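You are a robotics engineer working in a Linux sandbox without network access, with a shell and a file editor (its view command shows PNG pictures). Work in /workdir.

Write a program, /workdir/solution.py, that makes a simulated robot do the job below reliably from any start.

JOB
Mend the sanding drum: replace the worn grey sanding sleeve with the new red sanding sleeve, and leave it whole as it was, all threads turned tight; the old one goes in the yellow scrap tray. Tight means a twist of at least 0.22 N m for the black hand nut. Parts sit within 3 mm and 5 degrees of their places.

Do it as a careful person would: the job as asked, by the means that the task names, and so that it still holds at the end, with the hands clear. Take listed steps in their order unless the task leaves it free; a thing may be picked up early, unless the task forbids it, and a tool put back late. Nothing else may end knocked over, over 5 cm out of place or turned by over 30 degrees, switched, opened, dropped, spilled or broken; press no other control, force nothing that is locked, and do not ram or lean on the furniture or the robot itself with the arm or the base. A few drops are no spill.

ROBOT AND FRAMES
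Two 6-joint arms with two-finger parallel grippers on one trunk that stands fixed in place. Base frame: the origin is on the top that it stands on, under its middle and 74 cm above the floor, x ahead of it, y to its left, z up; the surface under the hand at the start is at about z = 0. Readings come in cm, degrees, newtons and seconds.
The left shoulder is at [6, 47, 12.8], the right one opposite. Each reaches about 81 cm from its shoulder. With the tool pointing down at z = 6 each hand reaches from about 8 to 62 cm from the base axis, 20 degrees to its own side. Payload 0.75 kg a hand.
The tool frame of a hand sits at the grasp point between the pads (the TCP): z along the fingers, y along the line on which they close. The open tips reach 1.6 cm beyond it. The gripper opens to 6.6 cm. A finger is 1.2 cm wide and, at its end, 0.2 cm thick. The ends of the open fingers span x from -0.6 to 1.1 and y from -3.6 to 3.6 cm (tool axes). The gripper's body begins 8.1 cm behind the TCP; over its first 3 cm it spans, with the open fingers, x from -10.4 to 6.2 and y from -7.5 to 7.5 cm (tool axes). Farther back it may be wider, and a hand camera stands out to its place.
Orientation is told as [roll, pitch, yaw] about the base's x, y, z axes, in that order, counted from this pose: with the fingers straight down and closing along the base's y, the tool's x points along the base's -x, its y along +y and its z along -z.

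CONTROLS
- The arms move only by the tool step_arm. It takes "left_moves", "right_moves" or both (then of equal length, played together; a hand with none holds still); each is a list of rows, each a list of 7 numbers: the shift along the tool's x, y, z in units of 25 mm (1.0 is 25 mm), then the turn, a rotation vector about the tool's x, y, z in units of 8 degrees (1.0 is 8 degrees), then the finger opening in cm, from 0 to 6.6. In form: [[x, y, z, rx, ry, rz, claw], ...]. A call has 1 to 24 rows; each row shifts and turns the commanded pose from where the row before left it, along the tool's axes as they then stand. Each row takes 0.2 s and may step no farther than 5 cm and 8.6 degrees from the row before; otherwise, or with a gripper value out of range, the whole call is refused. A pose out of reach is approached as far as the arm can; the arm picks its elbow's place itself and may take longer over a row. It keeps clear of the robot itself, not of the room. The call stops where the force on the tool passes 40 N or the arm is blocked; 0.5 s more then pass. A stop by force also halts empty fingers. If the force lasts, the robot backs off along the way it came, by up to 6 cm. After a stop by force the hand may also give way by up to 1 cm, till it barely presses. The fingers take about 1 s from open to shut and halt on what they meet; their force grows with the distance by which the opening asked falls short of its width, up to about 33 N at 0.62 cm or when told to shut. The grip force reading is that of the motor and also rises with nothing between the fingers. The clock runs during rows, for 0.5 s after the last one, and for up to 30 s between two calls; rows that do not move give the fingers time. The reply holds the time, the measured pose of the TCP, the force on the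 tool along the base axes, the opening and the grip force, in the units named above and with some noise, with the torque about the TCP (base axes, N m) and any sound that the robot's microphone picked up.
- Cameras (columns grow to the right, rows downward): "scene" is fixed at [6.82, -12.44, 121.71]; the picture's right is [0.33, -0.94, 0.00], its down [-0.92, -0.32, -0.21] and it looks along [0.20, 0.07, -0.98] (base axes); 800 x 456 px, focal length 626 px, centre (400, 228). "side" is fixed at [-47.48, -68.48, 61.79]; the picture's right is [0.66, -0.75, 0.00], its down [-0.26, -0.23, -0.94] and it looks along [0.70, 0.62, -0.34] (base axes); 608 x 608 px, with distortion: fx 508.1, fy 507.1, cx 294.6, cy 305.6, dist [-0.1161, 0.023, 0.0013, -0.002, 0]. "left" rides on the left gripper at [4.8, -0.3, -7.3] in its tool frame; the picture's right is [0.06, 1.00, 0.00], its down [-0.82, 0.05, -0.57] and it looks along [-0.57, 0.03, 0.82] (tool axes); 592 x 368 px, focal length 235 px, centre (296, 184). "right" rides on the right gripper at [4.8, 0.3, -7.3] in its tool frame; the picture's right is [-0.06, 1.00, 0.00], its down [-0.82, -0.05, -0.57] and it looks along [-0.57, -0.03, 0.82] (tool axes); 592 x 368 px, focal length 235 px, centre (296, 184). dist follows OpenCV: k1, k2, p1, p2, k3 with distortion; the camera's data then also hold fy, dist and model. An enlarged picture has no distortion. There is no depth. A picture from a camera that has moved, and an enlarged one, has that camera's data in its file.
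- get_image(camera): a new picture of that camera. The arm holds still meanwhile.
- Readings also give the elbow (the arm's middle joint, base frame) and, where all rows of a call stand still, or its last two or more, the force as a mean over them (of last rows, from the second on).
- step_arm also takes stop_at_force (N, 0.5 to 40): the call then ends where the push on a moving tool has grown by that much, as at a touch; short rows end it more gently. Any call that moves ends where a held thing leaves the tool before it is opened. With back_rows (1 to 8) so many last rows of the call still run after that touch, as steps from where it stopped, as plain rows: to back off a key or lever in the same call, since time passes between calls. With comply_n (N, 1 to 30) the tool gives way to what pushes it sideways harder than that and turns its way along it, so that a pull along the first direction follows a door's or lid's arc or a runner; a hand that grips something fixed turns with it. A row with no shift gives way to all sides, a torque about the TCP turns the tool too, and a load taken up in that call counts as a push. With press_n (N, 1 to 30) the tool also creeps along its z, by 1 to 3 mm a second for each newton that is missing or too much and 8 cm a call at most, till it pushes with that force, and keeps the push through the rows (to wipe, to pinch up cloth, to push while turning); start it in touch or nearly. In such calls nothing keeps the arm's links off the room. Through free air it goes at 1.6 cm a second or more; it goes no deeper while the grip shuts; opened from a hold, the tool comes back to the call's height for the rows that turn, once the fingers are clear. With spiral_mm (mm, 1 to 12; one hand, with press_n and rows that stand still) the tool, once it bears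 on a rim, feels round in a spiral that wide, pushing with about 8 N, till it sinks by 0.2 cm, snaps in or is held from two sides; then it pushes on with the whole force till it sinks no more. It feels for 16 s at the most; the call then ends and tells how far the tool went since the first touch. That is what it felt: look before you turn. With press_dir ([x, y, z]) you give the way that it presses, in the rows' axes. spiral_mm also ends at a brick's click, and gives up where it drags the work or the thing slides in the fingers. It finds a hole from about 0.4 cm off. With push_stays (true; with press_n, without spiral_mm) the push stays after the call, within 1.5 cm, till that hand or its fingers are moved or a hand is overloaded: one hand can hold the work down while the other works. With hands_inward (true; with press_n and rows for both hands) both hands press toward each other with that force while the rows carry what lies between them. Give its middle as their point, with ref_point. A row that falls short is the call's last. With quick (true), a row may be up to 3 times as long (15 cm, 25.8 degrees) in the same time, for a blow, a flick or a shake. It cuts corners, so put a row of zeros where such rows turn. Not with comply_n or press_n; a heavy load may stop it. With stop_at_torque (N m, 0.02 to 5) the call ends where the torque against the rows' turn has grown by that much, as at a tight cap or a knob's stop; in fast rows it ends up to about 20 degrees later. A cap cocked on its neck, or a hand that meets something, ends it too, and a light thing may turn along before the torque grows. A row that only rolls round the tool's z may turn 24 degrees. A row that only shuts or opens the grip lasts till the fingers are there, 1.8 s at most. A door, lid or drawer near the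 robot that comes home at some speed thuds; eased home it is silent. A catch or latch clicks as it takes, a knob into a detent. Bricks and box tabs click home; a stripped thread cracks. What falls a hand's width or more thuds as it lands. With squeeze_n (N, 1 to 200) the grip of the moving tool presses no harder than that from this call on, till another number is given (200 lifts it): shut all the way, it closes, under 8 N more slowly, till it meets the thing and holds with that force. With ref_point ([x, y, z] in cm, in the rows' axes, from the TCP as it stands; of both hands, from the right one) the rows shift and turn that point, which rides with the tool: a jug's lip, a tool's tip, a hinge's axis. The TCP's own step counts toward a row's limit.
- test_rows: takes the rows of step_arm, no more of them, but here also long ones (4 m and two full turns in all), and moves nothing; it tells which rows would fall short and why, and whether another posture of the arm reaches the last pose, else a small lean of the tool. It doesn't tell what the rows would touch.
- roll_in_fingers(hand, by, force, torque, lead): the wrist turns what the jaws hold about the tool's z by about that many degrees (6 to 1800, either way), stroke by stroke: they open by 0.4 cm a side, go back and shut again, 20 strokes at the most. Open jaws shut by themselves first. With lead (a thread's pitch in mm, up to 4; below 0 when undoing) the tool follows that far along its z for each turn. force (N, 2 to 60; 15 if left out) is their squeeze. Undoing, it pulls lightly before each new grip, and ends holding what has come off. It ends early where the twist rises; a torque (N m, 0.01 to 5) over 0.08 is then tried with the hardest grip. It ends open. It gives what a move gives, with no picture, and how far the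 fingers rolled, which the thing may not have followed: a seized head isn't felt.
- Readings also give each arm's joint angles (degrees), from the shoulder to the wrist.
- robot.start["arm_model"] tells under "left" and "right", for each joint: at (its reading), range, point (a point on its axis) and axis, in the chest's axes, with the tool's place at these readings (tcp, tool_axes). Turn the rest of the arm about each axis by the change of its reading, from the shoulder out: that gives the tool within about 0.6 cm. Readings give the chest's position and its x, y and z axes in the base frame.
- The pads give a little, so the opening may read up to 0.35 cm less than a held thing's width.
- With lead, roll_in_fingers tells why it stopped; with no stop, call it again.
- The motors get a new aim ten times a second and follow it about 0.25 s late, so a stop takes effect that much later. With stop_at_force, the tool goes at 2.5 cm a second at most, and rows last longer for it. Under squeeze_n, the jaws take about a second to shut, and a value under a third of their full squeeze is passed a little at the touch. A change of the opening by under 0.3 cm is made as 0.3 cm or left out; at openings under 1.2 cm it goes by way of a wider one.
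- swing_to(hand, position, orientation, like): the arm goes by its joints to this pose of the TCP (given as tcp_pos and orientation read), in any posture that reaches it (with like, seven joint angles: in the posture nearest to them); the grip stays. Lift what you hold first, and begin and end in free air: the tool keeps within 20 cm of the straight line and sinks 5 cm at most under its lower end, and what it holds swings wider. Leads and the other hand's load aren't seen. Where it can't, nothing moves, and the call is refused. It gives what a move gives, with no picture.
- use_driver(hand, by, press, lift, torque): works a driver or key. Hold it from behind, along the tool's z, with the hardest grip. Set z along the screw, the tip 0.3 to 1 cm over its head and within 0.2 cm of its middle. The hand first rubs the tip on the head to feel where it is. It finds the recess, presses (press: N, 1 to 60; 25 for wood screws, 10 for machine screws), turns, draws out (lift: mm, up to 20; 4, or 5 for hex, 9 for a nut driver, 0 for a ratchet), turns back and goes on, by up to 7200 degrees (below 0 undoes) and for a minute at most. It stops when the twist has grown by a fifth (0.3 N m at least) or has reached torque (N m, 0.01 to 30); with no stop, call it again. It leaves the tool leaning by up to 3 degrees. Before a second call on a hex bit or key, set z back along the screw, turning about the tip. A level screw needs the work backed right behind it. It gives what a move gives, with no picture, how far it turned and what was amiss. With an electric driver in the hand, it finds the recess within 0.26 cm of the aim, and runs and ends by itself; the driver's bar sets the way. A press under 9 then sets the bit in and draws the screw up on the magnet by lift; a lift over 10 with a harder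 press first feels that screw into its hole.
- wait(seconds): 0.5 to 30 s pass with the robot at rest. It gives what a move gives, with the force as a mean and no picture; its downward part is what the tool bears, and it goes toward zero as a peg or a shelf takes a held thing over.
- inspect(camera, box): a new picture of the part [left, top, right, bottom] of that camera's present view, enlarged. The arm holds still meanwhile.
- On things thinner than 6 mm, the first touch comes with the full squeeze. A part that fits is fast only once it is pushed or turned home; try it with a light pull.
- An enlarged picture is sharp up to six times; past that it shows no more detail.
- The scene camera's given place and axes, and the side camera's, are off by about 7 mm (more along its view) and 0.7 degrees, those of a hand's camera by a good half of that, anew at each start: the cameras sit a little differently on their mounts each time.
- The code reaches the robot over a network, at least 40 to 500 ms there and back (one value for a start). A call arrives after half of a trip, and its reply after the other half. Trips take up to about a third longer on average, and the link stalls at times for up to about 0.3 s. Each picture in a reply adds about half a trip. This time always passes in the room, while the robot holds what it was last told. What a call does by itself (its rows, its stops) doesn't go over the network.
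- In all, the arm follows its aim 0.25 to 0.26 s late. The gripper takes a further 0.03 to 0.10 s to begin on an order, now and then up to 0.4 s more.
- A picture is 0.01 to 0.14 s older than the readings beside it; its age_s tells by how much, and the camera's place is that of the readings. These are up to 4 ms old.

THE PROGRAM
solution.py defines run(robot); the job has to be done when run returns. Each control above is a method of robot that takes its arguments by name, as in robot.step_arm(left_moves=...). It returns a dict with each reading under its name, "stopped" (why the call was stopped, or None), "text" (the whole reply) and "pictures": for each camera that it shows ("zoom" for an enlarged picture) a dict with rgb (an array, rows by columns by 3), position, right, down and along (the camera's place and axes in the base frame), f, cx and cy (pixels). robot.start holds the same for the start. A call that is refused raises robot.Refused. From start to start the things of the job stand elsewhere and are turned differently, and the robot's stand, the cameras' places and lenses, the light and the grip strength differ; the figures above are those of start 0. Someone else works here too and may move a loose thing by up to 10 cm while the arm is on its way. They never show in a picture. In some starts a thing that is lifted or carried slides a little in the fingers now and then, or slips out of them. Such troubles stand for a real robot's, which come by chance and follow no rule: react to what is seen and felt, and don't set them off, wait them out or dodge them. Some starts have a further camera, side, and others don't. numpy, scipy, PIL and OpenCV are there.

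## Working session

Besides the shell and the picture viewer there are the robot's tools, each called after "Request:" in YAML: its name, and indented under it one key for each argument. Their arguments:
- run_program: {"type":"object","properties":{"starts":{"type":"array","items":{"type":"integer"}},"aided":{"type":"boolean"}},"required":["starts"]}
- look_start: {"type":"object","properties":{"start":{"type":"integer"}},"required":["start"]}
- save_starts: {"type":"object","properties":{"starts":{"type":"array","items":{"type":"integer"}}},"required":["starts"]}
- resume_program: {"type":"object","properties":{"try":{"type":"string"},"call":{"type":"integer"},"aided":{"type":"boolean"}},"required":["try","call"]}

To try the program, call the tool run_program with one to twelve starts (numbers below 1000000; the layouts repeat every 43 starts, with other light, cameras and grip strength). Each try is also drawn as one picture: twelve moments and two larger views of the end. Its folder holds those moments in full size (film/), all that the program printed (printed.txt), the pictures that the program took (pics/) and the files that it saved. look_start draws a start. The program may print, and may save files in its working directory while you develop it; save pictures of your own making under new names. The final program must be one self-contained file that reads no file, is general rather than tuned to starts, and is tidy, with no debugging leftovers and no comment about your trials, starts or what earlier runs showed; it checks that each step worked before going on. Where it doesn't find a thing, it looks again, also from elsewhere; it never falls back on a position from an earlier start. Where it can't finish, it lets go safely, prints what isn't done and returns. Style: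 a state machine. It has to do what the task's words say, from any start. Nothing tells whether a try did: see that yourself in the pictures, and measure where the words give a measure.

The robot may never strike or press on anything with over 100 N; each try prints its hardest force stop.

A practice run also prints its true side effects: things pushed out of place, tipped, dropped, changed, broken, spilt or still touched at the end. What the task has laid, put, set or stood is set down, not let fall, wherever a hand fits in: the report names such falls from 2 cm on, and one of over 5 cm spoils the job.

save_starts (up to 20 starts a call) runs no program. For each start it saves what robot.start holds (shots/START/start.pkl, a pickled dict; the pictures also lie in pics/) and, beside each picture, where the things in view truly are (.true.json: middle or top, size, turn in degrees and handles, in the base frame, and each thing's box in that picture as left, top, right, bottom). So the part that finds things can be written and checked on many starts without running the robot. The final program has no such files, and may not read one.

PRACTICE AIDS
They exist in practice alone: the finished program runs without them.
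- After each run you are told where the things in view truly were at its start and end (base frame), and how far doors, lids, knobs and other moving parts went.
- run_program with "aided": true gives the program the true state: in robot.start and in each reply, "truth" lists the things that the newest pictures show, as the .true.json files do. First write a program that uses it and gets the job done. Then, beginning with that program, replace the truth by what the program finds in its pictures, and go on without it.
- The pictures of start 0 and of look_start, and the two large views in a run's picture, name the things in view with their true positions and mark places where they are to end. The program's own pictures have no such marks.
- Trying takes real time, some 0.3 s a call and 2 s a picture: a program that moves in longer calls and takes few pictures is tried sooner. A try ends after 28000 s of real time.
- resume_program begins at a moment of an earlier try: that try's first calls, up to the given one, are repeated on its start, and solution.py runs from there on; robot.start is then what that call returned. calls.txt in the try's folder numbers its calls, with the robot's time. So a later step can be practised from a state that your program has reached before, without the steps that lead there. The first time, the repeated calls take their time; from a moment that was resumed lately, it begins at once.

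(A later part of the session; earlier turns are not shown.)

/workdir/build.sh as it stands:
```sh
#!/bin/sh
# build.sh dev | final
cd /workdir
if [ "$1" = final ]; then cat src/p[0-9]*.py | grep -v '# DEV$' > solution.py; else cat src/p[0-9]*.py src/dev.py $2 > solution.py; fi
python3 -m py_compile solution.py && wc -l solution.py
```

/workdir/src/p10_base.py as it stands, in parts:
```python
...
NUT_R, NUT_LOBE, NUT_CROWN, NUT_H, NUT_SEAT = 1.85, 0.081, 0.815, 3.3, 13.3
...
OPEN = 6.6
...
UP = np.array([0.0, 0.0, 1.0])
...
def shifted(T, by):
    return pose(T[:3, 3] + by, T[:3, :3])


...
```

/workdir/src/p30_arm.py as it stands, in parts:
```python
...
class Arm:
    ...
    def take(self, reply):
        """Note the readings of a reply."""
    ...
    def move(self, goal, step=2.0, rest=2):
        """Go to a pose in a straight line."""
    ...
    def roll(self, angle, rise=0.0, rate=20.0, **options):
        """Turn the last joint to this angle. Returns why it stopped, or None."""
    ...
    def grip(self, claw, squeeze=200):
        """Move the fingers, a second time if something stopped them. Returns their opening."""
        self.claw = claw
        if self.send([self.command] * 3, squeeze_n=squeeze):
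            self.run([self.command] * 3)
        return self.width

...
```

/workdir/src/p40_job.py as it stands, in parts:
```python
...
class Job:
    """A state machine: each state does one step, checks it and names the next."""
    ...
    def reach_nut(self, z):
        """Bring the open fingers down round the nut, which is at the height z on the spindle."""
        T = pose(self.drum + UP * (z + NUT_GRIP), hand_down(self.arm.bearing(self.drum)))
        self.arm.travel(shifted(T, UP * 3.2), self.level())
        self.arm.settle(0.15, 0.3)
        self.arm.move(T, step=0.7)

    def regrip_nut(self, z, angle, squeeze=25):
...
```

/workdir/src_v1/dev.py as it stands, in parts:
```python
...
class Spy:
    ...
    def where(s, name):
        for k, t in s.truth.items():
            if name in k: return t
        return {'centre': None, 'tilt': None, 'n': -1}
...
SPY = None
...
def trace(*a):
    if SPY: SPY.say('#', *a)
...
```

```bash
cd /workdir && for d in runs/047_start* runs/048_start* ; do echo $d; grep "^# \(sweep\|at stop\)" $d/trace.txt | cut -c1-700; done; for d in runs/04[56]_start*; do echo $d; grep -h "sweep\|at stop" $d/printed.txt | cut -c1-600; done
```

```text
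runs/047_start1
# at stop: variant no sleeve
# at stop: start (194.0, 15.7)
# sweep 235:1[15.0] 232:6 229:8 226:10 223:3 220:5 217:6 214:3 211:7 208:7 205:3 202:2 199:5 196:6 194:17 191:15 188:14[14.9] 185:20 182:22 179:18 176:25 173:30 171:32 168:39 165:48 163:53 161:58 160:65 158:71 156:78 155:84 153:87 153:72 152:67 152:45 152:62
# sweep 152:55[14.9] 152:-27 152:-80 155:-66 158:-60 162:-51 165:-45 168:-37 171:-35 175:-25 178:-18 181:-25 184:-14 187:-18 190:-9[15.0] 193:-15 196:-13 199:-5 202:-9 205:-10 208:-6 211:-6 214:-2 217:-10 220:-4 223:-2 226:-8 229:-9 232:-7
runs/047_start10
# at stop: variant no flange
# at stop: start (187.0, 15.7)
# sweep 226:-1[15.0] 223:5 220:5 217:6 215:6 211:6 208:4 206:10 202:8 199:3 197:11 194:10 191:15 188:17 185:25 182:22 180:32 177:31 174:37 171:42[14.9] 171:75[15.0] 171:84 171:76 171:74
# sweep 171:67[15.0] 171:-12 173:-29 176:-33 179:-31 182:-24 185:-21 188:-23 191:-19 194:-16 197:-6 200:-9 204:-8 206:-8 209:-8 212:-6 215:-9 218:-3 221:-5 224:0 227:-5 230:-4 233:-3 236:-11 238:-3 241:-6 245:-6 247:-9 250:-7
runs/047_start14
# at stop: variant no sleeve
# at stop: start (179.0, 15.7)
# sweep 221:-1[15.0] 219:7 216:11 212:7 209:7 207:3 203:8 201:7 197:7 195:5 191:6 188:9 186:5 182:9 180:5 176:7 174:3 170:5 168:8 164:6[14.9] 161:9 158:8 156:5 152:9 149:9 147:7 144:5 141:13 139:32 135:13 134:62 130:60 128:79 126:88 122:55 120:67 118:101 115:65 112:72 112:107 111:95 110:91 109:73 108:78 107:69 107:94 106:106 100:6 97:16 94:9 91:9 89:27 88:80 84:39 80:14 77:12 74:8 72:27 70:53 67:62
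# sweep 67:40[14.9] 67:-23 67:-59 70:-42 74:-4 77:-6 80:-6 83:-5 86:-7 89:-2 92:-6 95:-7 98:-8 102:-3 105:-7 108:-7 110:-6 113:-8 116:-7 120:-8 121:-44 121:-78 123:-87 126:-74 129:-69 133:-45 136:-35 140:-26 143:-27
runs/047_start2
# at stop: variant whole
# at stop: variant whole
# at stop: start (187.0, 15.7)
# sweep 225:3[15.0] 222:5 220:9 216:6 213:7 210:3 207:4 204:8 201:5 198:7 195:5 192:7 189:8 187:13 184:15 181:16[14.9] 178:16 175:20 172:25 169:27 166:35 164:39 161:46 158:54 156:53 153:65 151:74 150:68 150:62 149:62 149:71
# sweep 148:55[14.9] 148:-22 149:-65 152:-56 156:-52 159:-45 162:-37 165:-30 169:-25 172:-24 175:-19 178:-18 181:-14 184:-9[15.0] 187:-10 190:-13 193:-10 196:-4 199:-5 202:-6 205:-4 208:-7 211:-7 214:-5 217:-2 220:-6 223:-7 227:-7 229:-8
runs/047_start3
# at stop: variant whole
# at stop: start (190.0, 15.7)
# sweep 229:-5[15.0] 226:8 224:9 220:7 217:5 215:4 212:8 209:7 206:9 203:5 200:8 197:5 194:11 191:8 188:15 185:18[14.9] 183:21 180:22 177:30 173:27 171:30 168:42 165:40 163:50 160:57 158:61 156:67 154:72 153:80 151:90 149:89 147:96 146:101 144:109 143:94 143:88 143:83 138:17 138:70 138:81 138:94 133:26 133:92 133:108 132:89 131:71
# sweep 131:66[14.9] 131:-3 131:-67 132:-77 132:-92 132:-93 132:-76 134:-97 136:-80 136:-80 137:-77 142:-19 143:-55 143:-94 147:-72 150:-72 153:-69 156:-56 159:-54 163:-35 166:-36 169:-33 172:-17 175:-13 179:-3 181:-15 184:-18 187:-9[15.0] 190:-10
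runs/047_start9
# at stop: variant no flange
# at stop: start (182.0, 15.7)
# sweep 223:-1[15.0] 221:6 218:8 215:5 212:3 208:4 206:6 203:6 200:7 197:8 194:8 191:14 188:13 185:18 182:24 179:25 176:29 174:33 170:39 168:32 166:64[14.9] 166:78[15.0] 166:92[14.9] 166:86
# sweep 166:82[14.9] 166:16[15.0] 167:-35 170:-34 173:-33 176:-29 179:-26 182:-19 185:-18 188:-12 191:-7 195:-2 198:-7 200:-4 203:-8 206:-9 209:-3 212:-8 215:-7 218:-4 221:-6 224:-4 227:-6 230:-6 233:-5 236:-8 239:-10 242:-6 245:-5
runs/048_start14
runs/045_start212
runs/046_start147
runs/046_start202
runs/046_start212
runs/046_start213grep: runs/048_start14/trace.txt: No such file or directory
```

```bash
cd /workdir && cat src/dev_flange.py src/dev_skip.py src/dev_skip2.py; for d in runs/04[1-8]_start*; do echo "== $d"; ls $d | tr '\n' ' '; echo; cut -c1-420 $d/printed.txt | head -8; done 2>&1 | head -120
```

```text
# deliberate flange drops on its real path, to practise the recovery
import zlib
JOB = []
_init = Job.__init__
def init(self, robot):
    _init(self, robot); JOB.append(self)
    self.rng = np.random.default_rng(zlib.crc32(self.arm.first['scene'].rgb.tobytes()[:30000]))
    self.budget = 0; self.rows_left = None
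Job.__init__ = init
_send = Arm.send
def send(self, commands, **options):
    job = JOB[0]
    if job.flange.held is not None and job.budget > 0 and len(commands) > 4 and self.height() > 15 and self.width > 4:
        if job.rows_left is None: job.rows_left = int(job.rng.integers(1, 26))
        if job.rows_left < len(commands) - 1:
            k = job.rows_left; job.rows_left = None; job.budget -= 1
            if k: _send(self, commands[:k], **options)
            at = self.tool()[:3, 3]
            self.claw = 5.8; _send(self, commands[k:k + 2]); self.claw = 0; _send(self, [self.command] * 8); self.anchor()
            self.look(camera='scene'); t = SPY.where('flange')
            trace('DROP', at, '->', t['centre'], t['tilt'], '' if t['n'] == SPY.n else 'old', 'drum', job.drum[:2])
            return 'dropped on purpose'
        job.rows_left -= len(commands) - 1
    return _send(self, commands, **options)
Arm.send = send
def park_flange(self):
    if not self.failures: self.budget = 1; self.rows_left = None; self.round = getattr(self, 'round', 0) + 1
    self.park(self.flange); return self.fit_flange
def fit_flange(self):
    if not self.failures: self.budget = 1; self.rows_left = None
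    self.fit(self.flange, SPINDLE_TOP, 0.4); return self.park_flange if self.round < 3 else None
Job.park_flange, Job.fit_flange = park_flange, fit_flange


def _skip(self): return self.fit_nut
_skip.__name__ = 'fit_flange'
Job.fit_flange = _skip


def _skip(self): return self.fit_flange
_skip.__name__ = 'fit_new_sleeve'
Job.fit_new_sleeve = _skip
== runs/041_start212
calls.txt film film.png pics printed.txt solution.py 
145.0 {'name': 'black hand nut', 'centre': [30.8, 14.7, 14.9], 'size': [4.0, 4.0, 3.3], 'yaw': 145.0, 'tilt': 0, 'foot_top_z': [13.3, 16.6]}
deg 1 144:19 143:2 143:15 141:15 141:28 140:30 139:10 138:15 137:17 136:18 135:20 134:13 133:25 132:13 F [-4.3, 3.0, 0.7] q -33.3 [('new red s', -33.0, [30.8, 14.8, 8.3], 0), ('aluminium', -88.0, [30.8, 14.7, 12.7], 0), ('black han', 132.0, [30.8, 14.7, 14.9], 0)]
deg -1 132:-3 :-14 :-16 135:-15 :-30 :-45 137:-42 :-41 :-33 140:-27 :-19 :-8 143:-11 :-10 :-17 146:-16 :-5 :-8 149:-11 :-5 :-14 152:-11 :-12 :-7 155:-8 :-4 :-8 158:-5 :-14 :-1 F [-3.2, 2.8, 2.7] q -4.6 [('new red s', -33.0, [30.8, 14.8, 8.4], 0), ('aluminium', -88.0, [30.8, 14.6, 12.7], 0), ('black han', 158.0, [30.8, 14.7, 14.9], 0)]
deg 1 160:4 :4 :4 157:8 :8 :9 154:27 :13 :7 151:8 :10 :23 149:19 :24 :3 146:12 :9 :12 142:11 :23 :14 139:13 :12 :17 137:14 :17 :14 134:15 :16 :15 131:22 :16 :37 130:45 :57 F [-4.3, 3.3, 2.1] q -36.6 [('new red s', -33.0, [30.8, 14.8, 8.3], 0), ('aluminium', -88.0, [30.8, 14.6, 12.7], 0), ('black han', 130.0, [30.8, 14.7, 14.9], 0)]
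== runs/042_start212
calls.txt film film.png pics printed.txt solution.py 
270.0
0.22 ['t: 85.5', 'fingers rolled: 8.0', 'strokes: 2', 'stopped: the twist at the wrist rose to the torque asked for'] 247.0 [30.8, 14.7, 14.9] -18.9
0.3 ['t: 99.3', 'fingers rolled: 0.0', 'strokes: 2', 'stopped: the twist at the wrist rose to the torque asked for'] 243.0 [30.8, 14.7, 14.9] -21.9
0.3 ['t: 113.1', 'fingers rolled: 0.0', 'strokes: 2', 'stopped: the twist at the wrist rose to the torque asked for'] 244.0 [30.8, 14.7, 14.9] -25.8
0.45 ['t: 139.3', 'fingers rolled: 130.0', 'strokes: 2', 'stopped: the grip shut on nothing'] 239.0 [30.8, 14.7, 14.9] -174.9
0.6 ['t: 141.9', 'fingers rolled: 0.0', 'strokes: 0', 'stopped: the jaws are shut, and hold nothing'] 239.0 [30.8, 14.7, 14.9] -174.9
0.8 ['t: 144.7', 'fingers rolled: 0.0', 'strokes: 0', 'stopped: the jaws are shut, and hold nothing'] 239.0 [30.8, 14.7, 14.9] -174.9
1.2 ['t: 147.3', 'fingers rolled: 0.0', 'strokes: 0', 'stopped: the jaws are shut, and hold nothing'] 239.0 [30.8, 14.7, 14.9] -174.9
== runs/043_start212
calls.txt film film.png pics printed.txt solution.py trace.txt views.pkl 
at stop (171.0, 14.9)
sweep 171:2 :-33 :-34 176:-34 :-32 :-26 182:-29 :-28 :-22 188:-18 :-19 :-20 194:-7 :-10 :-10 200:-7 :-2 :-5 206:-3 :-4 :-4 212:-2 :-7 :-11 218:-9 (218.0, 15.0)
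sweep 220:-7 :3 :4 215:5 :7 :8 209:7 :12 :5 203:7 :5 :9 197:6 :14 :11 192:16 :12 :18 187:22 :27 :24 181:29 :34 :32 175:32 :32 :34 171:72 :59 :68 171:75 :82 :89 (171.0, 14.9)
sweep 171:91 :52 :5 172:-30 :-31 :-38 178:-34 :-32 :-23 184:-27 :-25 :-19 191:-18 :-15 :-12 197:-9 :-6 :-6 203:-6 :-6 :-4 209:-3 :-5 :-6 215:-8 :-4 :-2 221:-4 :-9 :-5 227:-7 :-4 (228.0, 15.0)
The drum has its new sleeve, the nut is tight and the old sleeve is in the tray.
== runs/044_start212
calls.txt film film.png pics printed.txt solution.py 
270.0
deg 3 268:6 [12.7, 14.9, 8.4] 265:7 262:7 259:13 [12.7, 14.9, 8.3] 256:26 [12.7, 14.9, 8.4] 253:30 251:35 248:35 [12.7, 14.9, 8.3] 244:37 241:27 [12.7, 14.9, 8.4] 238:25 235:18 232:17 [12.7, 14.9, 8.3] 229:15 [12.7, 14.9, 8.4] 227:29 [12.7, 14.9, 8.3] 224:31 [12.7, 14.9, 8.4] 222:71 [12.7, 14.9, 8.3] 221:88 219:84 217:82 215:76 215:71 215:57 214:65 214:78 213:74 211:76 209:70 208:76 206:76 204:46 201:12 198:22 195:22
deg 3 165:68 [12.7, 14.9, 8.3] 165:89 165:97 165:78 165:74 165:65 165:72 165:85 165:93 165:92 165:81 165:92 165:100 165:103 F [1.3, -3.2, 0.6] q 63.9 [('new red s', -62.0), ('aluminium', -93.0), ('black han', 165.0), ('worn grey', -92.0)]
! stops so far: 1, the hardest at 46 N
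! stopped in row 1 (left hand): the force on the tool passed its limit at 46 N (the readings are from after the stop); the commanded pose is now the measured one
! stops so far: 1, the hardest at 46 N
! stops so far: 1, the hardest at 46 N
! stops so far: 1, the hardest at 46 N
== runs/045_start212
calls.txt film film.png pics printed.txt solution.py 
228.0
deg 2 227:8 [0.6, 15.0, 8.4] 225:-2 223:3 222:5 220:4 217:6 216:0 214:2 211:4 209:1 207:1 205:8 204:2 202:1 199:6 198:7 196:10 194:12 192:14 190:17 188:17 186:21 184:19 182:30 180:22 179:35 177:29 174:30 172:36 171:60 [0.6, 14.9, 8.4] 171:87 F [2.5, -4.1, 2.2] q 49.7 [('new red s', -34.0), ('aluminium', 166.0), ('black han', 171.0), ('worn grey', -89.0)]
deg -2 171:43 [0.6, 15.0, 8.4] :-8 172:-31 [0.6, 14.9, 8.4] :-35 176:-31 [0.6, 15.0, 8.4] :-32 180:-27 :-31 184:-26 :-21 189:-21 :-21 193:-17 :-11 197:-8 :-2 201:-4 :-2 205:-4 :-3 209:-8 :-6 213:-5 :-6 217:-10 :1 F [-2.3, 3.4, 0.6] q 97.6 [('new red s', -34.0), ('aluminium', 166.0), ('black han', -143.0), ('worn grey', -89.0)]
[2.4, -0.2, 17.6]
deg 2 217:0 [0.6, 15.0, 8.4] 216:3 214:4 212:7 210:4 208:6 206:5 204:1 202:4 200:6 198:6 196:12 195:10 193:12 191:15 189:19 187:24 185:21 183:23 181:22 179:29 177:30 175:33 [0.6, 14.9, 8.4] 173:29 171:33 171:78 F [-0.6, 1.4, 13.1] q 49.5 [('new red s', -34.0), ('aluminium', 166.0), ('black han', 171.0), ('worn grey', -89.0)]
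deg -2 171:41 [0.6, 14.9, 8.4] :-10 172:-33 :-34 176:-32 [0.6, 15.0, 8.4] :-41 180:-33 :-37 184:-30 :-30 188:-16 :-22 193:-17 :-17 197:-14 :-9 201:-6 :-7 205:-8 :-10 209:-7 :-9 213:-9 :-7 217:-6 :-8 F [-2.8, 4.1, 12.9] q 97.5 [('new red s', -34.0), ('aluminium', 166.0), ('black han', -143.0), ('worn grey', -89.0)]
[-4.2, 4.0, -17.8]
deg 2 218:10 [0.6, 15.0, 8.4] 216:7 214:9 212:7 210:5 208:7 206:9 204:4 202:10 200:10 198:11 196:9 194:12 192:17 190:18 188:21 186:26 184:25 182:31 180:27 179:37 177:33 175:38 173:39 171:56 171:83 F [-0.1, -3.2, -5.1] q 49.4 [('new red s', -34.0), ('aluminium', 166.0), ('black han', 171.0), ('worn grey', -89.0)]
== runs/046_start147
calls.txt film film.png pics printed.txt solution.py trace.txt views.pkl 
The drum has its new sleeve, the nut is tight and the old sleeve is in the tray.
== runs/046_start202
calls.txt film film.png pics printed.txt solution.py trace.txt views.pkl 
The drum has its new sleeve, the nut is tight and the old sleeve is in the tray.
== runs/046_start212
calls.txt film film.png pics printed.txt solution.py trace.txt views.pkl 
The drum has its new sleeve, the nut is tight and the old sleeve is in the tray.
== runs/046_start213
calls.txt film film.png pics printed.txt solution.py trace.txt views.pkl 
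The drum has its new sleeve, the nut is tight and the old sleeve is in the tray.
== runs/047_start1
calls.txt film film.png pics printed.txt solution.py trace.txt views.pkl 
The drum has its new sleeve, the nut is tight and the old sleeve is in the tray.
== runs/047_start10
calls.txt film film.png pics printed.txt solution.py trace.txt views.pkl 
The drum has its new sleeve, the nut is tight and the old sleeve is in the tray.
== runs/047_start14
calls.txt film film.png pics printed.txt solution.py trace.txt views.pkl 
The drum has its new sleeve, the nut is tight and the old sleeve is in the tray.
== runs/047_start2
calls.txt film film.png pics printed.txt solution.py trace.txt views.pkl 
fit_new_sleeve: the new sleeve isn't as it was
The drum has its new sleeve, the nut is tight and the old sleeve is in the tray.
== runs/047_start3
calls.txt film film.png pics printed.txt solution.py trace.txt views.pkl 
park_flange: the arm stopped: stopped in row 4 (left hand): the held thing left the tool; the commanded pose is now the measured one
park_flange: the arm stopped: stopped in row 6 (left hand): the held thing left the tool; the commanded pose is now the measured one
The drum has its new sleeve, the nut is tight and the old sleeve is in the tray.
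== runs/047_start9
calls.txt film film.png pics printed.txt solution.py trace.txt views.pkl 
The drum has its new sleeve, the nut is tight and the old sleeve is in the tray.
== runs/048_start14
calls.txt film film.png pics printed.txt solution.py 
67.0
deg 5 63:39 [12.7, 14.9] 57:7 52:11 48:5 42:10 38:31 38:79 37:45 36:109 35:93 35:73 33:86 33:110 33:95 33:74 33:95 33:115 33:93 33:84 33:104 33:93 33:80 33:93 33:116 33:92 33:79 33:100 33:103 33:89 33:89 F [-1.5, 0.1, 0.0] q -68.4 [('new red s', 96.0), ('aluminium', -86.0), ('black han', 33.0), ('worn grey', -82.0)]
deg 5 33:78 [12.7, 14.9] 26:27 22:37 22:96 21:111 21:93 21:76 21:100 21:117 21:90 21:88 21:110 21:96 21:77 21:87 21:109 20:93 20:81 20:100 20:105 20:88 20:80 20:106 20:97 20:78 20:96 20:120 20:93 20:82 20:101 F [-4.3, 3.1, 0.3] q -66.3 [('new red s', 96.0), ('aluminium', -86.0), ('black han', 20.0), ('worn grey', -82.0)]
deg 5 20:100 [12.7, 14.9] 20:101 20:86 20:82 20:106 20:99 20:71 20:87 20:113 20:95 20:79 20:102 20:103 20:87 20:85 20:112 20:97 20:79 20:100 20:114 20:92 20:82 20:106 20:94 20:76 20:92 20:109 20:88 20:78 20:100 F [-5.7, 4.8, 0.3] q -66.3 [('new red s', 96.0), ('aluminium', -86.0), ('black han', 20.0), ('worn grey', -82.0)]
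deg 5 20:88 [12.7, 14.9] 20:116 20:95 20:83 20:105 20:101 20:88 20:92 20:113 20:92 20:82 20:99 20:101 20:85 20:88 20:109 20:98 20:75 20:94 20:109 20:90 20:82 20:101 20:97 20:73 20:89 20:112 20:93 20:77 20:103 F [-3.7, 1.8, 0.5] q -66.1 [('new red s', 96.0), ('aluminium', -86.0), ('black han', 20.0), ('worn grey', -82.0)]
deg 5 20:100 [12.7, 14.9] 20:112 20:89 20:84 20:106 20:103 20:90 20:88 20:107 20:98 20:76 20:98 20:101 20:92 20:85 20:109 20:94 20:75 20:95 20:114 20:88 19:80 19:104 19:98 19:84 19:87 19:106 19:94 19:80 19:95 F [-1.9, 2.6, 0.0] q -66.3 [('new red s', 96.0), ('aluminium', -86.0), ('black han', 19.0), ('worn grey', -82.0)]
```

```bash
cd /workdir && for d in runs/046_start* runs/040_start*; do echo $d; grep "^# \(twists\|undo\|yaw\|tight\)" $d/trace.txt | cut -c1-160; done; grep -n "def roll" -A32 src/p30_arm.py; grep -n "def grip" -A22 src/p30_arm.py
```

```text
runs/046_start147
runs/046_start202
runs/046_start212
runs/046_start213
runs/040_start147
# twists 0.08 [0.   0.06 0.07 0.26 0.3  0.1  0.3  0.41 0.23 0.45 0.51] 10.332612660912032
# yaw before 152.0
# undo 11 8 11 14 9 12 11 9 6 5 7 5 7 7 9 2 9 7 6 11 6 7 9 8 9 9 3 11 7 11 9 7 9 5 4 9
# yaw after -155.0
runs/040_start156
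# twists 0.06 [0.   0.11 0.27 0.31 0.27 0.26 0.37 0.33 0.37 0.45 0.46] 10.593170244062241
# yaw before 102.0
# undo 14 9 5 8 8 6 8 8 4 6 8 3 4 6 8 8 5 6 11 6 7 5 9 6 2 6 4 5 9 9 7 9 2 8 6 7
# yaw after 155.0
runs/040_start202
# twists 0.07 [0.   0.09 0.03 0.1  0.05 0.   0.   0.19 0.33 0.44 0.39 0.53] 10.342859300687623
# yaw before 140.0
# undo 5 8 21 13 7 10 3 8 13 10 7 8 7 1 7 6 8 9 4 11 2 9 4 10 8 5 7 6 8 8 9 7 1 8 7 3
# yaw after -167.0
runs/040_start204
# twists 0.06 [0.   0.05 0.1  0.   0.06 0.01 0.06 0.03 0.03 0.04 0.06 0.06 0.03 0.08 0.07 0.06 0.04 0.06 0.05 0.1  0.07 0.1  0.09 0.37 0.53] -5.468451741958811
# yaw before 135.0
# undo 9 8 11 9 30 41 40 19 11 9 11 9 11 7 7 6 8 5 7 3 8 7 6 13 6 8 2 8 8 7 13 7 6 9 8 4
# yaw after -172.0
runs/040_start210
# twists 0.06 [0.   0.06 0.06 0.02 0.02 0.02 0.01 0.17 0.26 0.03 0.21 0.41 0.46] 9.233525468208232
# yaw before 143.0
# undo 13 24 14 8 12 17 15 13 12 13 9 8 8 5 9 5 6 9 5 3 5 4 8 4 7 6 1 9 3 3 11 5 4 2 5 5
# yaw after -165.0
runs/040_start211
# twists 0.06 [0.   0.08 0.21 0.05 0.02 0.1  0.25 0.1  0.26 0.   0.31 0.32 0.48 0.37] 7.9108780255627345
# yaw before 135.0
# undo 6 10 14 21 20 -1 9 10 11 11 8 13 9 9 6 9 11 12 6 7 7 4 10 10 10 9 3 8 5 3 8 10 5 8 10 2
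# yaw after -173.0
runs/040_start212
# twists 0.07 [0.   0.16 0.28 0.31 0.3  0.31 0.38 0.39 0.42 0.46] 12.822351581791665
# yaw before 145.0
# undo 7 6 8 8 9 12 11 9 11 8 9 10 7 2 6 8 8 6 1 6 5 6 7 6 3 7 7 9 5 8 6 9 4 10 7 3
# yaw after -164.0
runs/040_start213
# twists 0.08 [0.   0.1  0.24 0.26 0.28 0.34 0.35 0.42 0.43] 14.02269274698454
# yaw before 140.0
# undo 13 13 9 6 5 4 2 4 7 5 11 4 4 2 5 6 3 8 -0 8 5 5 6 -0 5 10 5 7 3 3 3 3 7 6 5 5
# yaw after -167.0
225:    def roll(self, angle, rise=0.0, rate=20.0, **options):
226-        """Turn the last joint to this angle. Returns why it stopped, or None."""
227-        start = self.command - self.lead
228-        end = self.joints_for(shifted(self.goal, UP * rise), start)
229-        end[5] = np.radians(angle)
230-        count = int(np.degrees(abs(end[5] - start[5])) / rate) + 1
231-        self.goal = self.tool(end)
232-        return self.send([start + (end - start) * min(1, k / count) + self.lead
233-                          for k in range(1, count + 3)], **options)
234-
235-    def grip(self, claw, squeeze=200):
236-        """Move the fingers, a second time if something stopped them. Returns their opening."""
237-        self.claw = claw
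238-        if self.send([self.command] * 3, squeeze_n=squeeze):
239-            self.run([self.command] * 3)
240-        return self.width
241-
242-    def look(self, at=None, span=12.0, camera="left"):
243-        """A picture with its camera's true pose: all of it, or span cm round a point."""
244-        whole = self.first[camera]
245-        if at is None:
246-            picture = self.robot.get_image(camera=camera)["pictures"][camera]
247-        else:
248-            size = np.array(whole.rgb.shape[1::-1])
249-            inside = carry(inverse(self.tool() @ self.mount if camera == "left" else whole.camera), at)
250-            box = size / np.clip(size[1] * np.linalg.norm(inside) / (whole.f * span), 1, 5)
251-            corner = np.clip(whole.pixels(inside) - box / 2, 0, size - box)
252-            picture = self.robot.inspect(
253-                camera=camera, box=[int(v) for v in (*corner, *(corner + box))])["pictures"]["zoom"]
254-        view = View(picture)
255-        if camera == "left":
256-            q = self.chain.solve(view.camera @ inverse(self.told_mount), self.q)
257-            view.q = self.q = self.q if q is None else q
235:    def grip(self, claw, squeeze=200):
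236-        """Move the fingers, a second time if something stopped them. Returns their opening."""
237-        self.claw = claw
238-        if self.send([self.command] * 3, squeeze_n=squeeze):
239-            self.run([self.command] * 3)
240-        return self.width
241-
242-    def look(self, at=None, span=12.0, camera="left"):
243-        """A picture with its camera's true pose: all of it, or span cm round a point."""
244-        whole = self.first[camera]
245-        if at is None:
246-            picture = self.robot.get_image(camera=camera)["pictures"][camera]
247-        else:
248-            size = np.array(whole.rgb.shape[1::-1])
249-            inside = carry(inverse(self.tool() @ self.mount if camera == "left" else whole.camera), at)
250-            box = size / np.clip(size[1] * np.linalg.norm(inside) / (whole.f * span), 1, 5)
251-            corner = np.clip(whole.pixels(inside) - box / 2, 0, size - box)
252-            picture = self.robot.inspect(
253-                camera=camera, box=[int(v) for v in (*corner, *(corner + box))])["pictures"]["zoom"]
254-        view = View(picture)
255-        if camera == "left":
256-            q = self.chain.solve(view.camera @ inverse(self.told_mount), self.q)
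257-            view.q = self.q = self.q if q is None else q
```

```bash
cd /workdir
cat > src/dev_branch.py <<'E'


# experiment: from the initial state, tighten in rounds; after each release and pause, test both ways
def unscrew_nut(self):
    arm = self.arm
    def yaw():
        arm.robot.inspect(camera='left', box=[200, 60, 400, 260]); return (270 - SPY.where('nut')['yaw'] + 20) % 360 - 20
    def push(at, step, count, limit):
        out = []
        for k in range(count):
            at += step
            stop = arm.roll(at); out.append(arm.reply['left_moment'][2])
            if stop or -np.sign(step) * out[-1] > limit: break
        return at, ' '.join(f'{100 * v:.0f}' for v in out)
    self.reach_nut(NUT_SEAT)
    for r in range(14):
        at = 30 if r % 2 else -10
        self.regrip_nut(NUT_SEAT, at, squeeze=200)
        y0 = yaw()
        at, back = push(at, 0.75, 6, 0.33) if r else (at, '')
        y1 = yaw()
        at, fwd = push(at, -2, 12, 0.72)
        y2 = yaw()
        trace('round', f'{y0:.0f} [{back}] {y1:.0f} [{fwd}] {y2:.0f}')
        arm.grip(5.4)
        arm.take(arm.robot.wait(seconds=15))
    arm.grip(OPEN); arm.move(shifted(arm.goal, UP * 5), step=1.0)
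    return None
Job.unscrew_nut = unscrew_nut
E
./build.sh dev src/dev_branch.py && grep -n "def take" -A12 src/p30_arm.py
```

```text
1666 solution.py
58:    def take(self, reply):
59-        """Note the readings of a reply."""
60-        self.reply = reply
61-        axes = turned("xyz", *reply["left_orientation"]) @ DOWN
62-        rough = np.radians(reply["left_joint angles"])[self.chain.used]
63-        fine = self.chain.solve(pose(reply["left_tcp_pos"], axes), rough)
64-        self.q = rough if fine is None else fine
65-        self.width = reply["left_grip_width"]
66-        self.force = np.array(reply.get("left_mean force", reply["left_ft_force"]))
67-
68-    def anchor(self):
69-        """Go on from where the hand is, after a call that moved the command by itself."""
70-        self.command = self.q
```

Request:
run_program:
  starts: [212,213,147,156,210,5]
  aided: true

```text
start 212: the program ran to its end; ended at 573 s after 275 calls; force stops 0; side effects: none; picture: runs/051_start212/film.png
truly, at the start (base frame, cm): new red sanding sleeve middle [9.7, 15.3, 3.8], turned -62.0 degrees; aluminium drum flange middle [30.8, 14.7, 12.7], turned -90.0 degrees; black hand nut middle [30.8, 14.7, 15.0], turned -90.0 degrees; worn grey sanding sleeve middle [30.8, 14.7, 8.4], turned -90.0 degrees; yellow scrap tray top [19.7, 29.2, 0.4], turned -86.0 degrees; leaflet middle [54.2, -44.8, 13.3], turned -90.0 degrees; yellow scrap tray middle [19.7, 29.2, 1.8], turned -86.0 degrees; leaflet middle [50.0, 22.7, 13.3], turned -92.0 degrees; cork backing block middle [21.8, -21.8, 1.5], turned -90.0 degrees; turned cherry bowl middle [34.8, -16.3, 2.8], turned -90.0 degrees
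truly, at the end (base frame, cm): new red sanding sleeve middle [9.7, 15.3, 3.8], turned -62.0 degrees; aluminium drum flange middle [30.8, 14.7, 12.7], turned -90.0 degrees; black hand nut middle [30.8, 14.7, 14.9], turned -142.0 degrees; worn grey sanding sleeve middle [30.8, 14.7, 8.3], turned -90.0 degrees; yellow scrap tray top [19.7, 29.2, 0.4], turned -86.0 degrees; leaflet middle [50.0, 22.7, 13.3], turned -92.0 degrees; yellow scrap tray middle [19.7, 29.2, 1.8], turned -86.0 degrees; leaflet middle [54.2, -44.8, 13.3], turned -90.0 degrees; turned cherry bowl middle [34.8, -16.3, 2.8], turned -90.0 degrees; cork backing block middle [21.8, -21.8, 1.5], turned -90.0 degrees
The drum has its new sleeve, the nut is tight and the old sleeve is in the tray.

start 213: the program ran to its end; ended at 523 s after 267 calls; force stops 0; side effects: none; picture: runs/051_start213/film.png
truly, at the start (base frame, cm): new red sanding sleeve middle [23.9, 19.0, 3.8], turned 80.0 degrees; aluminium drum flange middle [30.8, 14.7, 12.7], turned -90.0 degrees; black hand nut middle [30.8, 14.7, 15.0], turned -90.0 degrees; worn grey sanding sleeve middle [30.8, 14.7, 8.4], turned -90.0 degrees; yellow scrap tray top [22.7, 33.7, 0.4], turned -65.0 degrees; leaflet middle [50.9, 24.5, 13.3], turned -86.0 degrees; leaflet middle [54.2, -44.8, 13.3], turned -90.0 degrees; yellow scrap tray middle [22.7, 33.7, 1.8], turned -65.0 degrees; cork backing block middle [21.8, -21.8, 1.5], turned -90.0 degrees; turned cherry bowl middle [34.8, -16.3, 2.8], turned -90.0 degrees
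truly, at the end (base frame, cm): new red sanding sleeve middle [23.9, 19.0, 3.8], turned 80.0 degrees; aluminium drum flange middle [30.8, 14.7, 12.7], turned -90.0 degrees; black hand nut middle [30.8, 14.7, 14.9], turned -135.0 degrees; worn grey sanding sleeve middle [30.8, 14.7, 8.3], turned -90.0 degrees; yellow scrap tray top [22.7, 33.7, 0.4], turned -65.0 degrees; leaflet middle [50.9, 24.5, 13.3], turned -86.0 degrees; yellow scrap tray middle [22.7, 33.7, 1.8], turned -65.0 degrees; leaflet middle [54.2, -44.8, 13.3], turned -90.0 degrees; turned cherry bowl middle [34.8, -16.3, 2.8], turned -90.0 degrees; cork backing block middle [21.8, -21.8, 1.5], turned -90.0 degrees
The drum has its new sleeve, the nut is tight and the old sleeve is in the tray.

start 147: the program ran to its end; ended at 584 s after 301 calls; force stops 0; side effects: none; picture: runs/051_start147/film.png
truly, at the start (base frame, cm): new red sanding sleeve middle [23.3, 2.0, 3.8], turned 50.0 degrees; aluminium drum flange middle [30.8, 14.7, 12.7], turned -90.0 degrees; black hand nut middle [30.8, 14.7, 15.0], turned -90.0 degrees; worn grey sanding sleeve middle [30.8, 14.7, 8.4], turned -90.0 degrees; yellow scrap tray top [32.8, 29.0, 0.4], turned -101.0 degrees; leaflet middle [54.2, -44.8, 13.3], turned -90.0 degrees; yellow scrap tray middle [32.8, 29.0, 1.8], turned -101.0 degrees; leaflet middle [52.8, 21.2, 13.3], turned -88.0 degrees; cork backing block middle [21.8, -21.8, 1.5], turned -90.0 degrees; turned cherry bowl middle [34.8, -16.3, 2.8], turned -90.0 degrees
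truly, at the end (base frame, cm): new red sanding sleeve middle [23.3, 2.0, 3.8], turned 50.0 degrees; aluminium drum flange middle [30.8, 14.7, 12.7], turned -90.0 degrees; black hand nut middle [30.8, 14.7, 14.9], turned -143.0 degrees; worn grey sanding sleeve middle [30.8, 14.7, 8.3], turned -90.0 degrees; yellow scrap tray top [32.8, 29.0, 0.4], turned -101.0 degrees; yellow scrap tray middle [32.8, 29.0, 1.8], turned -101.0 degrees; leaflet middle [52.8, 21.2, 13.3], turned -88.0 degrees; leaflet middle [54.2, -44.8, 13.3], turned -90.0 degrees; turned cherry bowl middle [34.8, -16.3, 2.8], turned -90.0 degrees; cork backing block middle [21.8, -21.8, 1.5], turned -90.0 degrees
The drum has its new sleeve, the nut is tight and the old sleeve is in the tray.

start 156: the program ran to its end; ended at 634 s after 292 calls; force stops 0; side effects: none; picture: runs/051_start156/film.png
truly, at the start (base frame, cm): new red sanding sleeve middle [19.0, 9.6, 3.8], turned -85.0 degrees; aluminium drum flange middle [40.8, 14.7, 12.7], turned -90.0 degrees; black hand nut middle [40.8, 14.7, 15.0], turned -90.0 degrees; worn grey sanding sleeve middle [40.8, 14.7, 8.4], turned -90.0 degrees; yellow scrap tray top [34.4, 31.2, 0.4], turned -117.0 degrees; yellow scrap tray middle [34.4, 31.2, 1.8], turned -117.0 degrees; leaflet middle [56.6, 21.7, 13.3], turned -90.0 degrees; cork backing block middle [31.8, -21.8, 1.5], turned -90.0 degrees; leaflet middle [64.2, -44.8, 13.3], turned -90.0 degrees
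truly, at the end (base frame, cm): new red sanding sleeve middle [19.0, 9.6, 3.8], turned -85.0 degrees; aluminium drum flange middle [40.8, 14.7, 12.7], turned -92.0 degrees; black hand nut middle [40.8, 14.7, 14.9], turned -172.0 degrees; worn grey sanding sleeve middle [40.8, 14.7, 8.3], turned -91.0 degrees; yellow scrap tray top [34.4, 31.2, 0.4], turned -117.0 degrees; leaflet middle [56.6, 21.7, 13.3], turned -90.0 degrees; yellow scrap tray middle [34.4, 31.2, 1.8], turned -117.0 degrees; turned cherry bowl middle [44.8, -16.3, 2.8], turned -90.0 degrees; cork backing block middle [31.8, -21.8, 1.5], turned -90.0 degrees; leaflet middle [64.2, -44.8, 13.3], turned -90.0 degrees
The drum has its new sleeve, the nut is tight and the old sleeve is in the tray.

start 210: the program ran to its end; ended at 507 s after 264 calls; force stops 0; side effects: none; picture: runs/051_start210/film.png
truly, at the start (base frame, cm): new red sanding sleeve middle [35.0, 2.0, 3.8], turned -152.0 degrees; aluminium drum flange middle [30.8, 14.7, 12.7], turned -90.0 degrees; black hand nut middle [30.8, 14.7, 15.0], turned -90.0 degrees; worn grey sanding sleeve middle [30.8, 14.7, 8.4], turned -90.0 degrees; yellow scrap tray top [21.6, 30.5, 0.4], turned -69.0 degrees; yellow scrap tray middle [21.6, 30.5, 1.8], turned -69.0 degrees; leaflet middle [54.2, -44.8, 13.3], turned -90.0 degrees; leaflet middle [53.0, 22.1, 13.3], turned -92.0 degrees; cork backing block middle [21.8, -21.8, 1.5], turned -90.0 degrees; turned cherry bowl middle [34.8, -16.3, 2.8], turned -90.0 degrees
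truly, at the end (base frame, cm): new red sanding sleeve middle [35.0, 2.0, 3.8], turned -152.0 degrees; aluminium drum flange middle [30.8, 14.7, 12.7], turned -90.0 degrees; black hand nut middle [30.8, 14.7, 14.9], turned -136.0 degrees; worn grey sanding sleeve middle [30.8, 14.7, 8.3], turned -90.0 degrees; yellow scrap tray top [21.6, 30.5, 0.4], turned -69.0 degrees; leaflet middle [53.0, 22.1, 13.3], turned -92.0 degrees; yellow scrap tray middle [21.6, 30.5, 1.8], turned -69.0 degrees; leaflet middle [54.2, -44.8, 13.3], turned -90.0 degrees; turned cherry bowl middle [34.8, -16.3, 2.8], turned -90.0 degrees; cork backing block middle [21.8, -21.8, 1.5], turned -90.0 degrees
The drum has its new sleeve, the nut is tight and the old sleeve is in the tray.

start 5: the program ran to its end; ended at 503 s after 269 calls; force stops 0; side effects: none; picture: runs/051_start5/film.png
truly, at the start (base frame, cm): new red sanding sleeve middle [41.5, 6.6, 3.8], turned 170.0 degrees; aluminium drum flange middle [35.8, 19.7, 12.7], turned -90.0 degrees; black hand nut middle [35.8, 19.7, 15.0], turned -90.0 degrees; worn grey sanding sleeve middle [35.8, 19.7, 8.4], turned -90.0 degrees; yellow scrap tray top [21.2, 33.6, 0.4], turned -101.0 degrees; yellow scrap tray middle [21.2, 33.6, 1.8], turned -101.0 degrees; leaflet middle [57.4, 33.2, 13.3], turned -85.0 degrees; leaflet middle [59.2, -39.8, 13.3], turned -90.0 degrees; cork backing block middle [26.8, -16.8, 1.5], turned -90.0 degrees
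truly, at the end (base frame, cm): new red sanding sleeve middle [41.5, 6.6, 3.8], turned 170.0 degrees; aluminium drum flange middle [35.8, 19.7, 12.7], turned -90.0 degrees; black hand nut middle [35.8, 19.7, 14.9], turned -137.0 degrees; worn grey sanding sleeve middle [35.8, 19.7, 8.3], turned -90.0 degrees; yellow scrap tray top [21.2, 33.6, 0.4], turned -101.0 degrees; leaflet middle [57.4, 33.2, 13.3], turned -85.0 degrees; yellow scrap tray middle [21.2, 33.6, 1.8], turned -101.0 degrees; turned cherry bowl middle [39.8, -11.3, 2.8], turned -90.0 degrees; leaflet middle [59.2, -39.8, 13.3], turned -90.0 degrees; cork backing block middle [26.8, -16.8, 1.5], turned -90.0 degrees
The drum has its new sleeve, the nut is tight and the old sleeve is in the tray.
```

```bash
cd /workdir && for d in runs/051_start{212,147,156,5}; do echo $d; grep "^# round" $d/trace.txt | cut -c9-130; done
```

```text
runs/051_start212
0 [] 0 [2 6 7 22 5 12 5 5 8 8 11 5] 24
24 [-21 -27 -35] 23 [14 31 25 31 39 46 63 72 69 73] 36
36 [-10 -31 -42] 36 [14 46 28 68 82] 39
39 [-23 -33 -35] 39 [1 47 68 52 63 67 69 70 92] 41
41 [-14 -35] 41 [18 59 59 66 72 74] 43
43 [-24 -32 -45] 42 [4 51 76] 43
43 [-26 -37] 43 [4 54 69 59 68 71 83] 44
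44 [-18 -33 -43] 44 [5 46 79] 44
44 [-7 -31 -41] 44 [-1 46 77] 44
44 [-22 -33 -43] 44 [2 46 81] 45
45 [-7 -30 -42] 44 [4 49 72 67 61 64 76] 46
46 [-9 -34] 46 [9 60 89] 46
46 [-20 -29 -42] 46 [3 47 77] 46
46 [-6 -20 -47] 46 [24 59 67 67 71 71 74] 52
runs/051_start147
0 [] 0 [7 11 7 8 6 3 10 10 19 30 16 5] 23
23 [-23 -17 -18 -30 -19 -12] 20 [11 5 41 21 56 40 61 63 55 58 70 65] 36
36 [-21 -31 -43] 35 [0 46 66 61 79] 37
37 [-7 -32 -46] 37 [0 40 48 54 63 67 73] 38
38 [-8 -32 -39] 38 [1 47 56 64 61 81] 40
40 [-14 -22 -16 -25 -37] 38 [6 49 48 57 53 57 54 47 55 57 56 7] 51
51 [-12 -8 -8 -11 -18 -5] 46 [18 53 65 63 67 74] 53
53 [-13 -24 -50] 52 [9 53 57 63 67 80] 53
53 [-9 -31 -47] 53 [-2 47 72 77] 54
54 [-12 -22 -36] 53 [9 42 51 61 68 76] 54
54 [-8 -32 -46] 54 [-5 49 68 73] 54
54 [-15 -35] 54 [8 56 54 58 66 75] 55
55 [-7 -23 -45] 55 [-1 44 63 69 77] 55
55 [-28 -15 -22 -15 -23 -13] 51 [23 61 54 58 63 73] 52
runs/051_start156
0 [] 0 [13 13 19 22 21 21 22 24 27 30 34 40] 22
23 [-10 -11 -10 -8 -5 -8] 18 [8 9 12 9 5 18 22 32 41 48 38 40] 40
40 [-10 -23 -36] 39 [21 46 49 50 58 60 55 55 61 61 38 58] 59
59 [-6 -13 -12 -12 -15 -14] 55 [17 17 17 16 19 19 22 21 19 26 22 27] 77
77 [-8 -33 -50] 77 [5 53 107] 77
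77 [-13 -41] 77 [7 63 94] 77
78 [-26 -31 -39] 77 [-4 48 102] 77
77 [-19 -28 -56] 77 [-5 42 86] 77
77 [-26 -37] 77 [14 62 105] 77
77 [-17 -27 -53] 77 [-4 46 69 95] 78
78 [-10 -40] 78 [4 64 97] 78
79 [-18 -46] 78 [10 54 82] 79
79 [-14 -26 -46] 78 [7 60 107] 78
78 [-9 -25 -38] 78 [11 22 25 67 84] 82
runs/051_start5
0 [] 0 [17 16 14 16 7 23 24 25 12 31 32 34] 22
22 [-7 -31 -38] 21 [10 37 42 44 51 53 60 62 36 70 74] 36
36 [-12 -33 -48] 36 [14 57 75] 37
37 [-10 -30 -39] 36 [1 48 77] 37
37 [-13 -24 -37] 37 [11 56 73] 38
38 [-19 -31 -44] 38 [-3 45 79] 38
38 [-21 -31 -42] 38 [3 50 82] 38
38 [-13 -31 -44] 38 [14 51 57 73] 40
40 [-12 -20 -29 -53] 40 [2 46 69 75] 41
42 [-12 -30 -4 -13 -23 -48] 39 [-4 46 63 57 65 68 81] 42
42 [-11 -36] 42 [12 60 75] 43
43 [-10 -31 -51] 42 [-2 45 51 61 64 69 80] 45
45 [-14 -38] 45 [4 55 64 75] 46
46 [-8 -35] 45 [7 54 63 50 60 71 83] 46
```

```bash
cd /workdir && sed -n 68,224p src/p30_arm.py
```

```text
    def anchor(self):
        """Go on from where the hand is, after a call that moved the command by itself."""
        self.command = self.q
        self.lead = np.zeros(6)
        self.goal = self.tool()

    def tool(self, q=None):
        """The tool's true pose."""
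        return shifted(self.chain.forward((self.q if q is None else q) + self.offsets)[0], self.shift)

    def height(self):
        return self.tool()[2, 3]

    def bearing(self, place):
        """The direction from the shoulder to a place, in degrees."""
        return np.degrees(np.arctan2(*(np.asarray(place)[:2] - self.chain.shoulder[:2])[::-1]))

    def joints_for(self, T, near):
        q = self.chain.solve(shifted(T, -self.shift), near + self.offsets)
        if q is None:
            raise Trouble("a place is out of the arm's reach")
        return q - self.offsets

    def posture(self, T):
        """The joint angles for a pose, if they leave room at every joint, keep the wrist bent and
        keep the elbow from sticking out to the left beyond the arm's foot."""
        waist = self.bearing(T[:3, 3])
        roll = (np.degrees(np.arctan2(-T[0, 1], T[1, 1])) - waist + 180) % 360 - 180
        q = self.chain.solve(shifted(T, -self.shift), np.radians([-waist, 15, 70, 0, 95, roll]))
        room = np.radians([5, 5, 24, 30, 5, 15])
        low, high = self.chain.limits.T
        if q is None or np.any((q - self.offsets < low + room) | (q - self.offsets > high - room)):
            return None
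        if q[4] < np.radians(22) or UPPER_ARM * np.sin(q[1]) * np.sin(np.radians(waist)) > FOOT:
            return None
        return q - self.offsets

    def overhead(self, T, z, lean=0.0):
        """The pose T raised to the height z, with its tips leaning out by about lean degrees."""
        across = turn(UP * np.radians(self.bearing(T[:3, 3])))[:, 1]
        straight = Rotation.align_vectors([-UP], [T[:3, 2]])[0].as_matrix() @ T[:3, :3]
        for more in (0, 8, -8, 16, -16, 24, -24, 32, -32, 40, 50):
            raised = pose([T[0, 3], T[1, 3], z], turn(-across * np.radians(lean + more)) @ straight)
            if self.posture(raised) is not None:
                return raised
        raise Trouble("a place is out of the arm's reach")

    def send(self, commands, **options):
        """Run the command through these joint angles. Returns why it stopped, or None."""
        for first in range(0, len(commands), 24):
            rows, before = [], self.chain.forward(self.command)[0]
            for q in commands[first:first + 24]:
                after = self.chain.forward(q)[0]
                step = twist_of(inverse(before) @ after)
                rows.append([float(v) for v in (*step[:3] / 2.5, *np.degrees(step[3:]) / 8, self.claw)])
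                before, self.command = after, q
            self.take(self.robot.step_arm(left_moves=rows, **options))
            stop = self.reply["stopped"] or ("out of reach" in self.reply["text"] and "out of reach")
            if stop:
                self.anchor()
                return stop
        return None

    def run(self, commands, **options):
        stop = self.send(commands, **options)
        if stop:
            raise Trouble(f"the arm stopped: {stop}")

    def move(self, goal, step=2.0, rest=2):
        """Go to a pose in a straight line."""
        q, start = self.command - self.lead, self.goal
        way, spin = goal[:3, 3] - start[:3, 3], rotvec_of(start[:3, :3].T @ goal[:3, :3])
        count = int(max(np.linalg.norm(way) / step, np.degrees(np.linalg.norm(spin)) / 7)) + 1
        commands = []
        for k in np.arange(1, count + 1) / count:
            q = self.joints_for(pose(start[:3, 3] + k * way, start[:3, :3] @ turn(k * spin)), q)
            commands.append(q + self.lead)
        self.goal = goal
        self.run(commands + commands[-1:] * rest)
        if abs(way[2]) > 3:
            self.drag[int(np.sign(way[2]))].append(-np.sign(way[2]) * self.force[2])

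    def swing(self, goal):
        """Go to a pose by the joints."""
        start, end = self.command - self.lead, self.posture(goal)
        if end is None:
            raise Trouble("a place is out of the arm's reach")
        count = int(np.degrees(np.abs(end - start) @ [1.6, 1.6, 1.4, 1, 1, 1]) / 7.5) + 1
        self.goal = goal
        self.run([start + (end - start) * min(1, k / count) + self.lead for k in range(1, count + 3)])

    def travel(self, goal, level):
        """Go to a pose, with the TCP no lower than level on the way across."""
        if self.height() < level:
            self.move(self.overhead(self.goal, level + 1))
        if goal[2, 3] >= level + 1:
            self.swing(goal)
        else:
            self.swing(self.overhead(goal, level + 1))
            self.settle(0.4, 2.0)
            self.move(goal)

    def settle(self, within=0.05, height_within=0.15, tries=8):
        """Feed the error back until the hand stands at its goal."""
        aim = self.joints_for(self.goal, self.q)
        for attempt in range(tries):
            miss = self.tool()[:3, 3] - self.goal[:3, 3]
            tilt = angle_between(self.tool()[:3, 2], self.goal[:3, 2])
            ease = 1 + attempt / 6
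            if np.hypot(*miss[:2]) < within * ease and abs(miss[2]) < height_within * ease \
                    and tilt < max(0.5, 4 * within) * ease:
                break
            gain = 0.9 if attempt == 0 else np.array([0.7, 0.9, 0.6, 0.7, 0.6, 0.7])
            self.lead = np.clip(self.lead + gain * (aim - self.q), -0.07, 0.07)
            self.run([aim + self.lead] * 2)
            if self.force[2] > 15:
                raise Trouble("the hand rests on something")

    def creep(self, z, push=6.0, step=0.25, point=(0, 0, 0)):
        """Go up or down to the height z in small steps, keeping a point of the tool on its line.

        Returns False where the force passes the joints' own friction by push before that.
        """
        way = 1 if z > self.height() else -1
        limit = push + np.median(self.drag[way] or [6.0])
        for _ in range(int((abs(z - self.height()) + 4) / step)):
            left = way * (z - self.height())
            if left < 0.06:
                break
            miss = (carry(self.goal, point) - carry(self.tool(), point)) * [1, 1, 0]
            spin = rotvec_of(self.goal[:3, :3] @ self.tool()[:3, :3].T)
            miss -= np.cross(spin, self.goal[:3, :3] @ point) * [1, 1, 0]
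            mend = np.r_[0.5 * miss + UP * way * np.clip(left, 0.12, step), 0.5 * spin]
            self.run([self.command + np.linalg.solve(self.chain.forward(self.q + self.offsets)[1], mend)] * 3)
            self.goal = at_height(self.goal, self.height())
            self.lead = self.command - self.joints_for(self.goal, self.q)
            trace("creep", f"{self.height():.2f}/{self.force[2]:.0f}/{10 * np.linalg.norm(miss):.1f}")  # DEV
            if -way * self.force[2] > limit:
                break
        return way * (z - self.height()) < 0.06

    def wiggle(self, size=0.5):
        """Spiral sideways and come back, bearing lightly on what the hand has met."""
        J = self.chain.forward(self.q + self.offsets)[1]
        relief = np.clip((self.force[2] - 9) / 35, 0, 0.2)
        middle = self.command + np.linalg.solve(J, [0, 0, relief, 0, 0, 0])
        shifts = [size * k * np.r_[np.cos(18 * k), np.sin(18 * k), 0, 0, 0, 0]
                  for k in np.linspace(0.3, 1, 21)]
        self.run([middle + np.linalg.solve(J, shift) for shift in shifts] + [middle] * 3)

    def relax(self, point, lead):
        """Accept where a point of the tool has been guided to, and stop bearing on its guide:
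        go back to the lead that the joints needed in free air."""
        self.goal = shifted(self.goal, carry(self.tool(), point) - carry(self.goal, point))
        self.lead = lead
        self.move(self.goal, rest=1)
```

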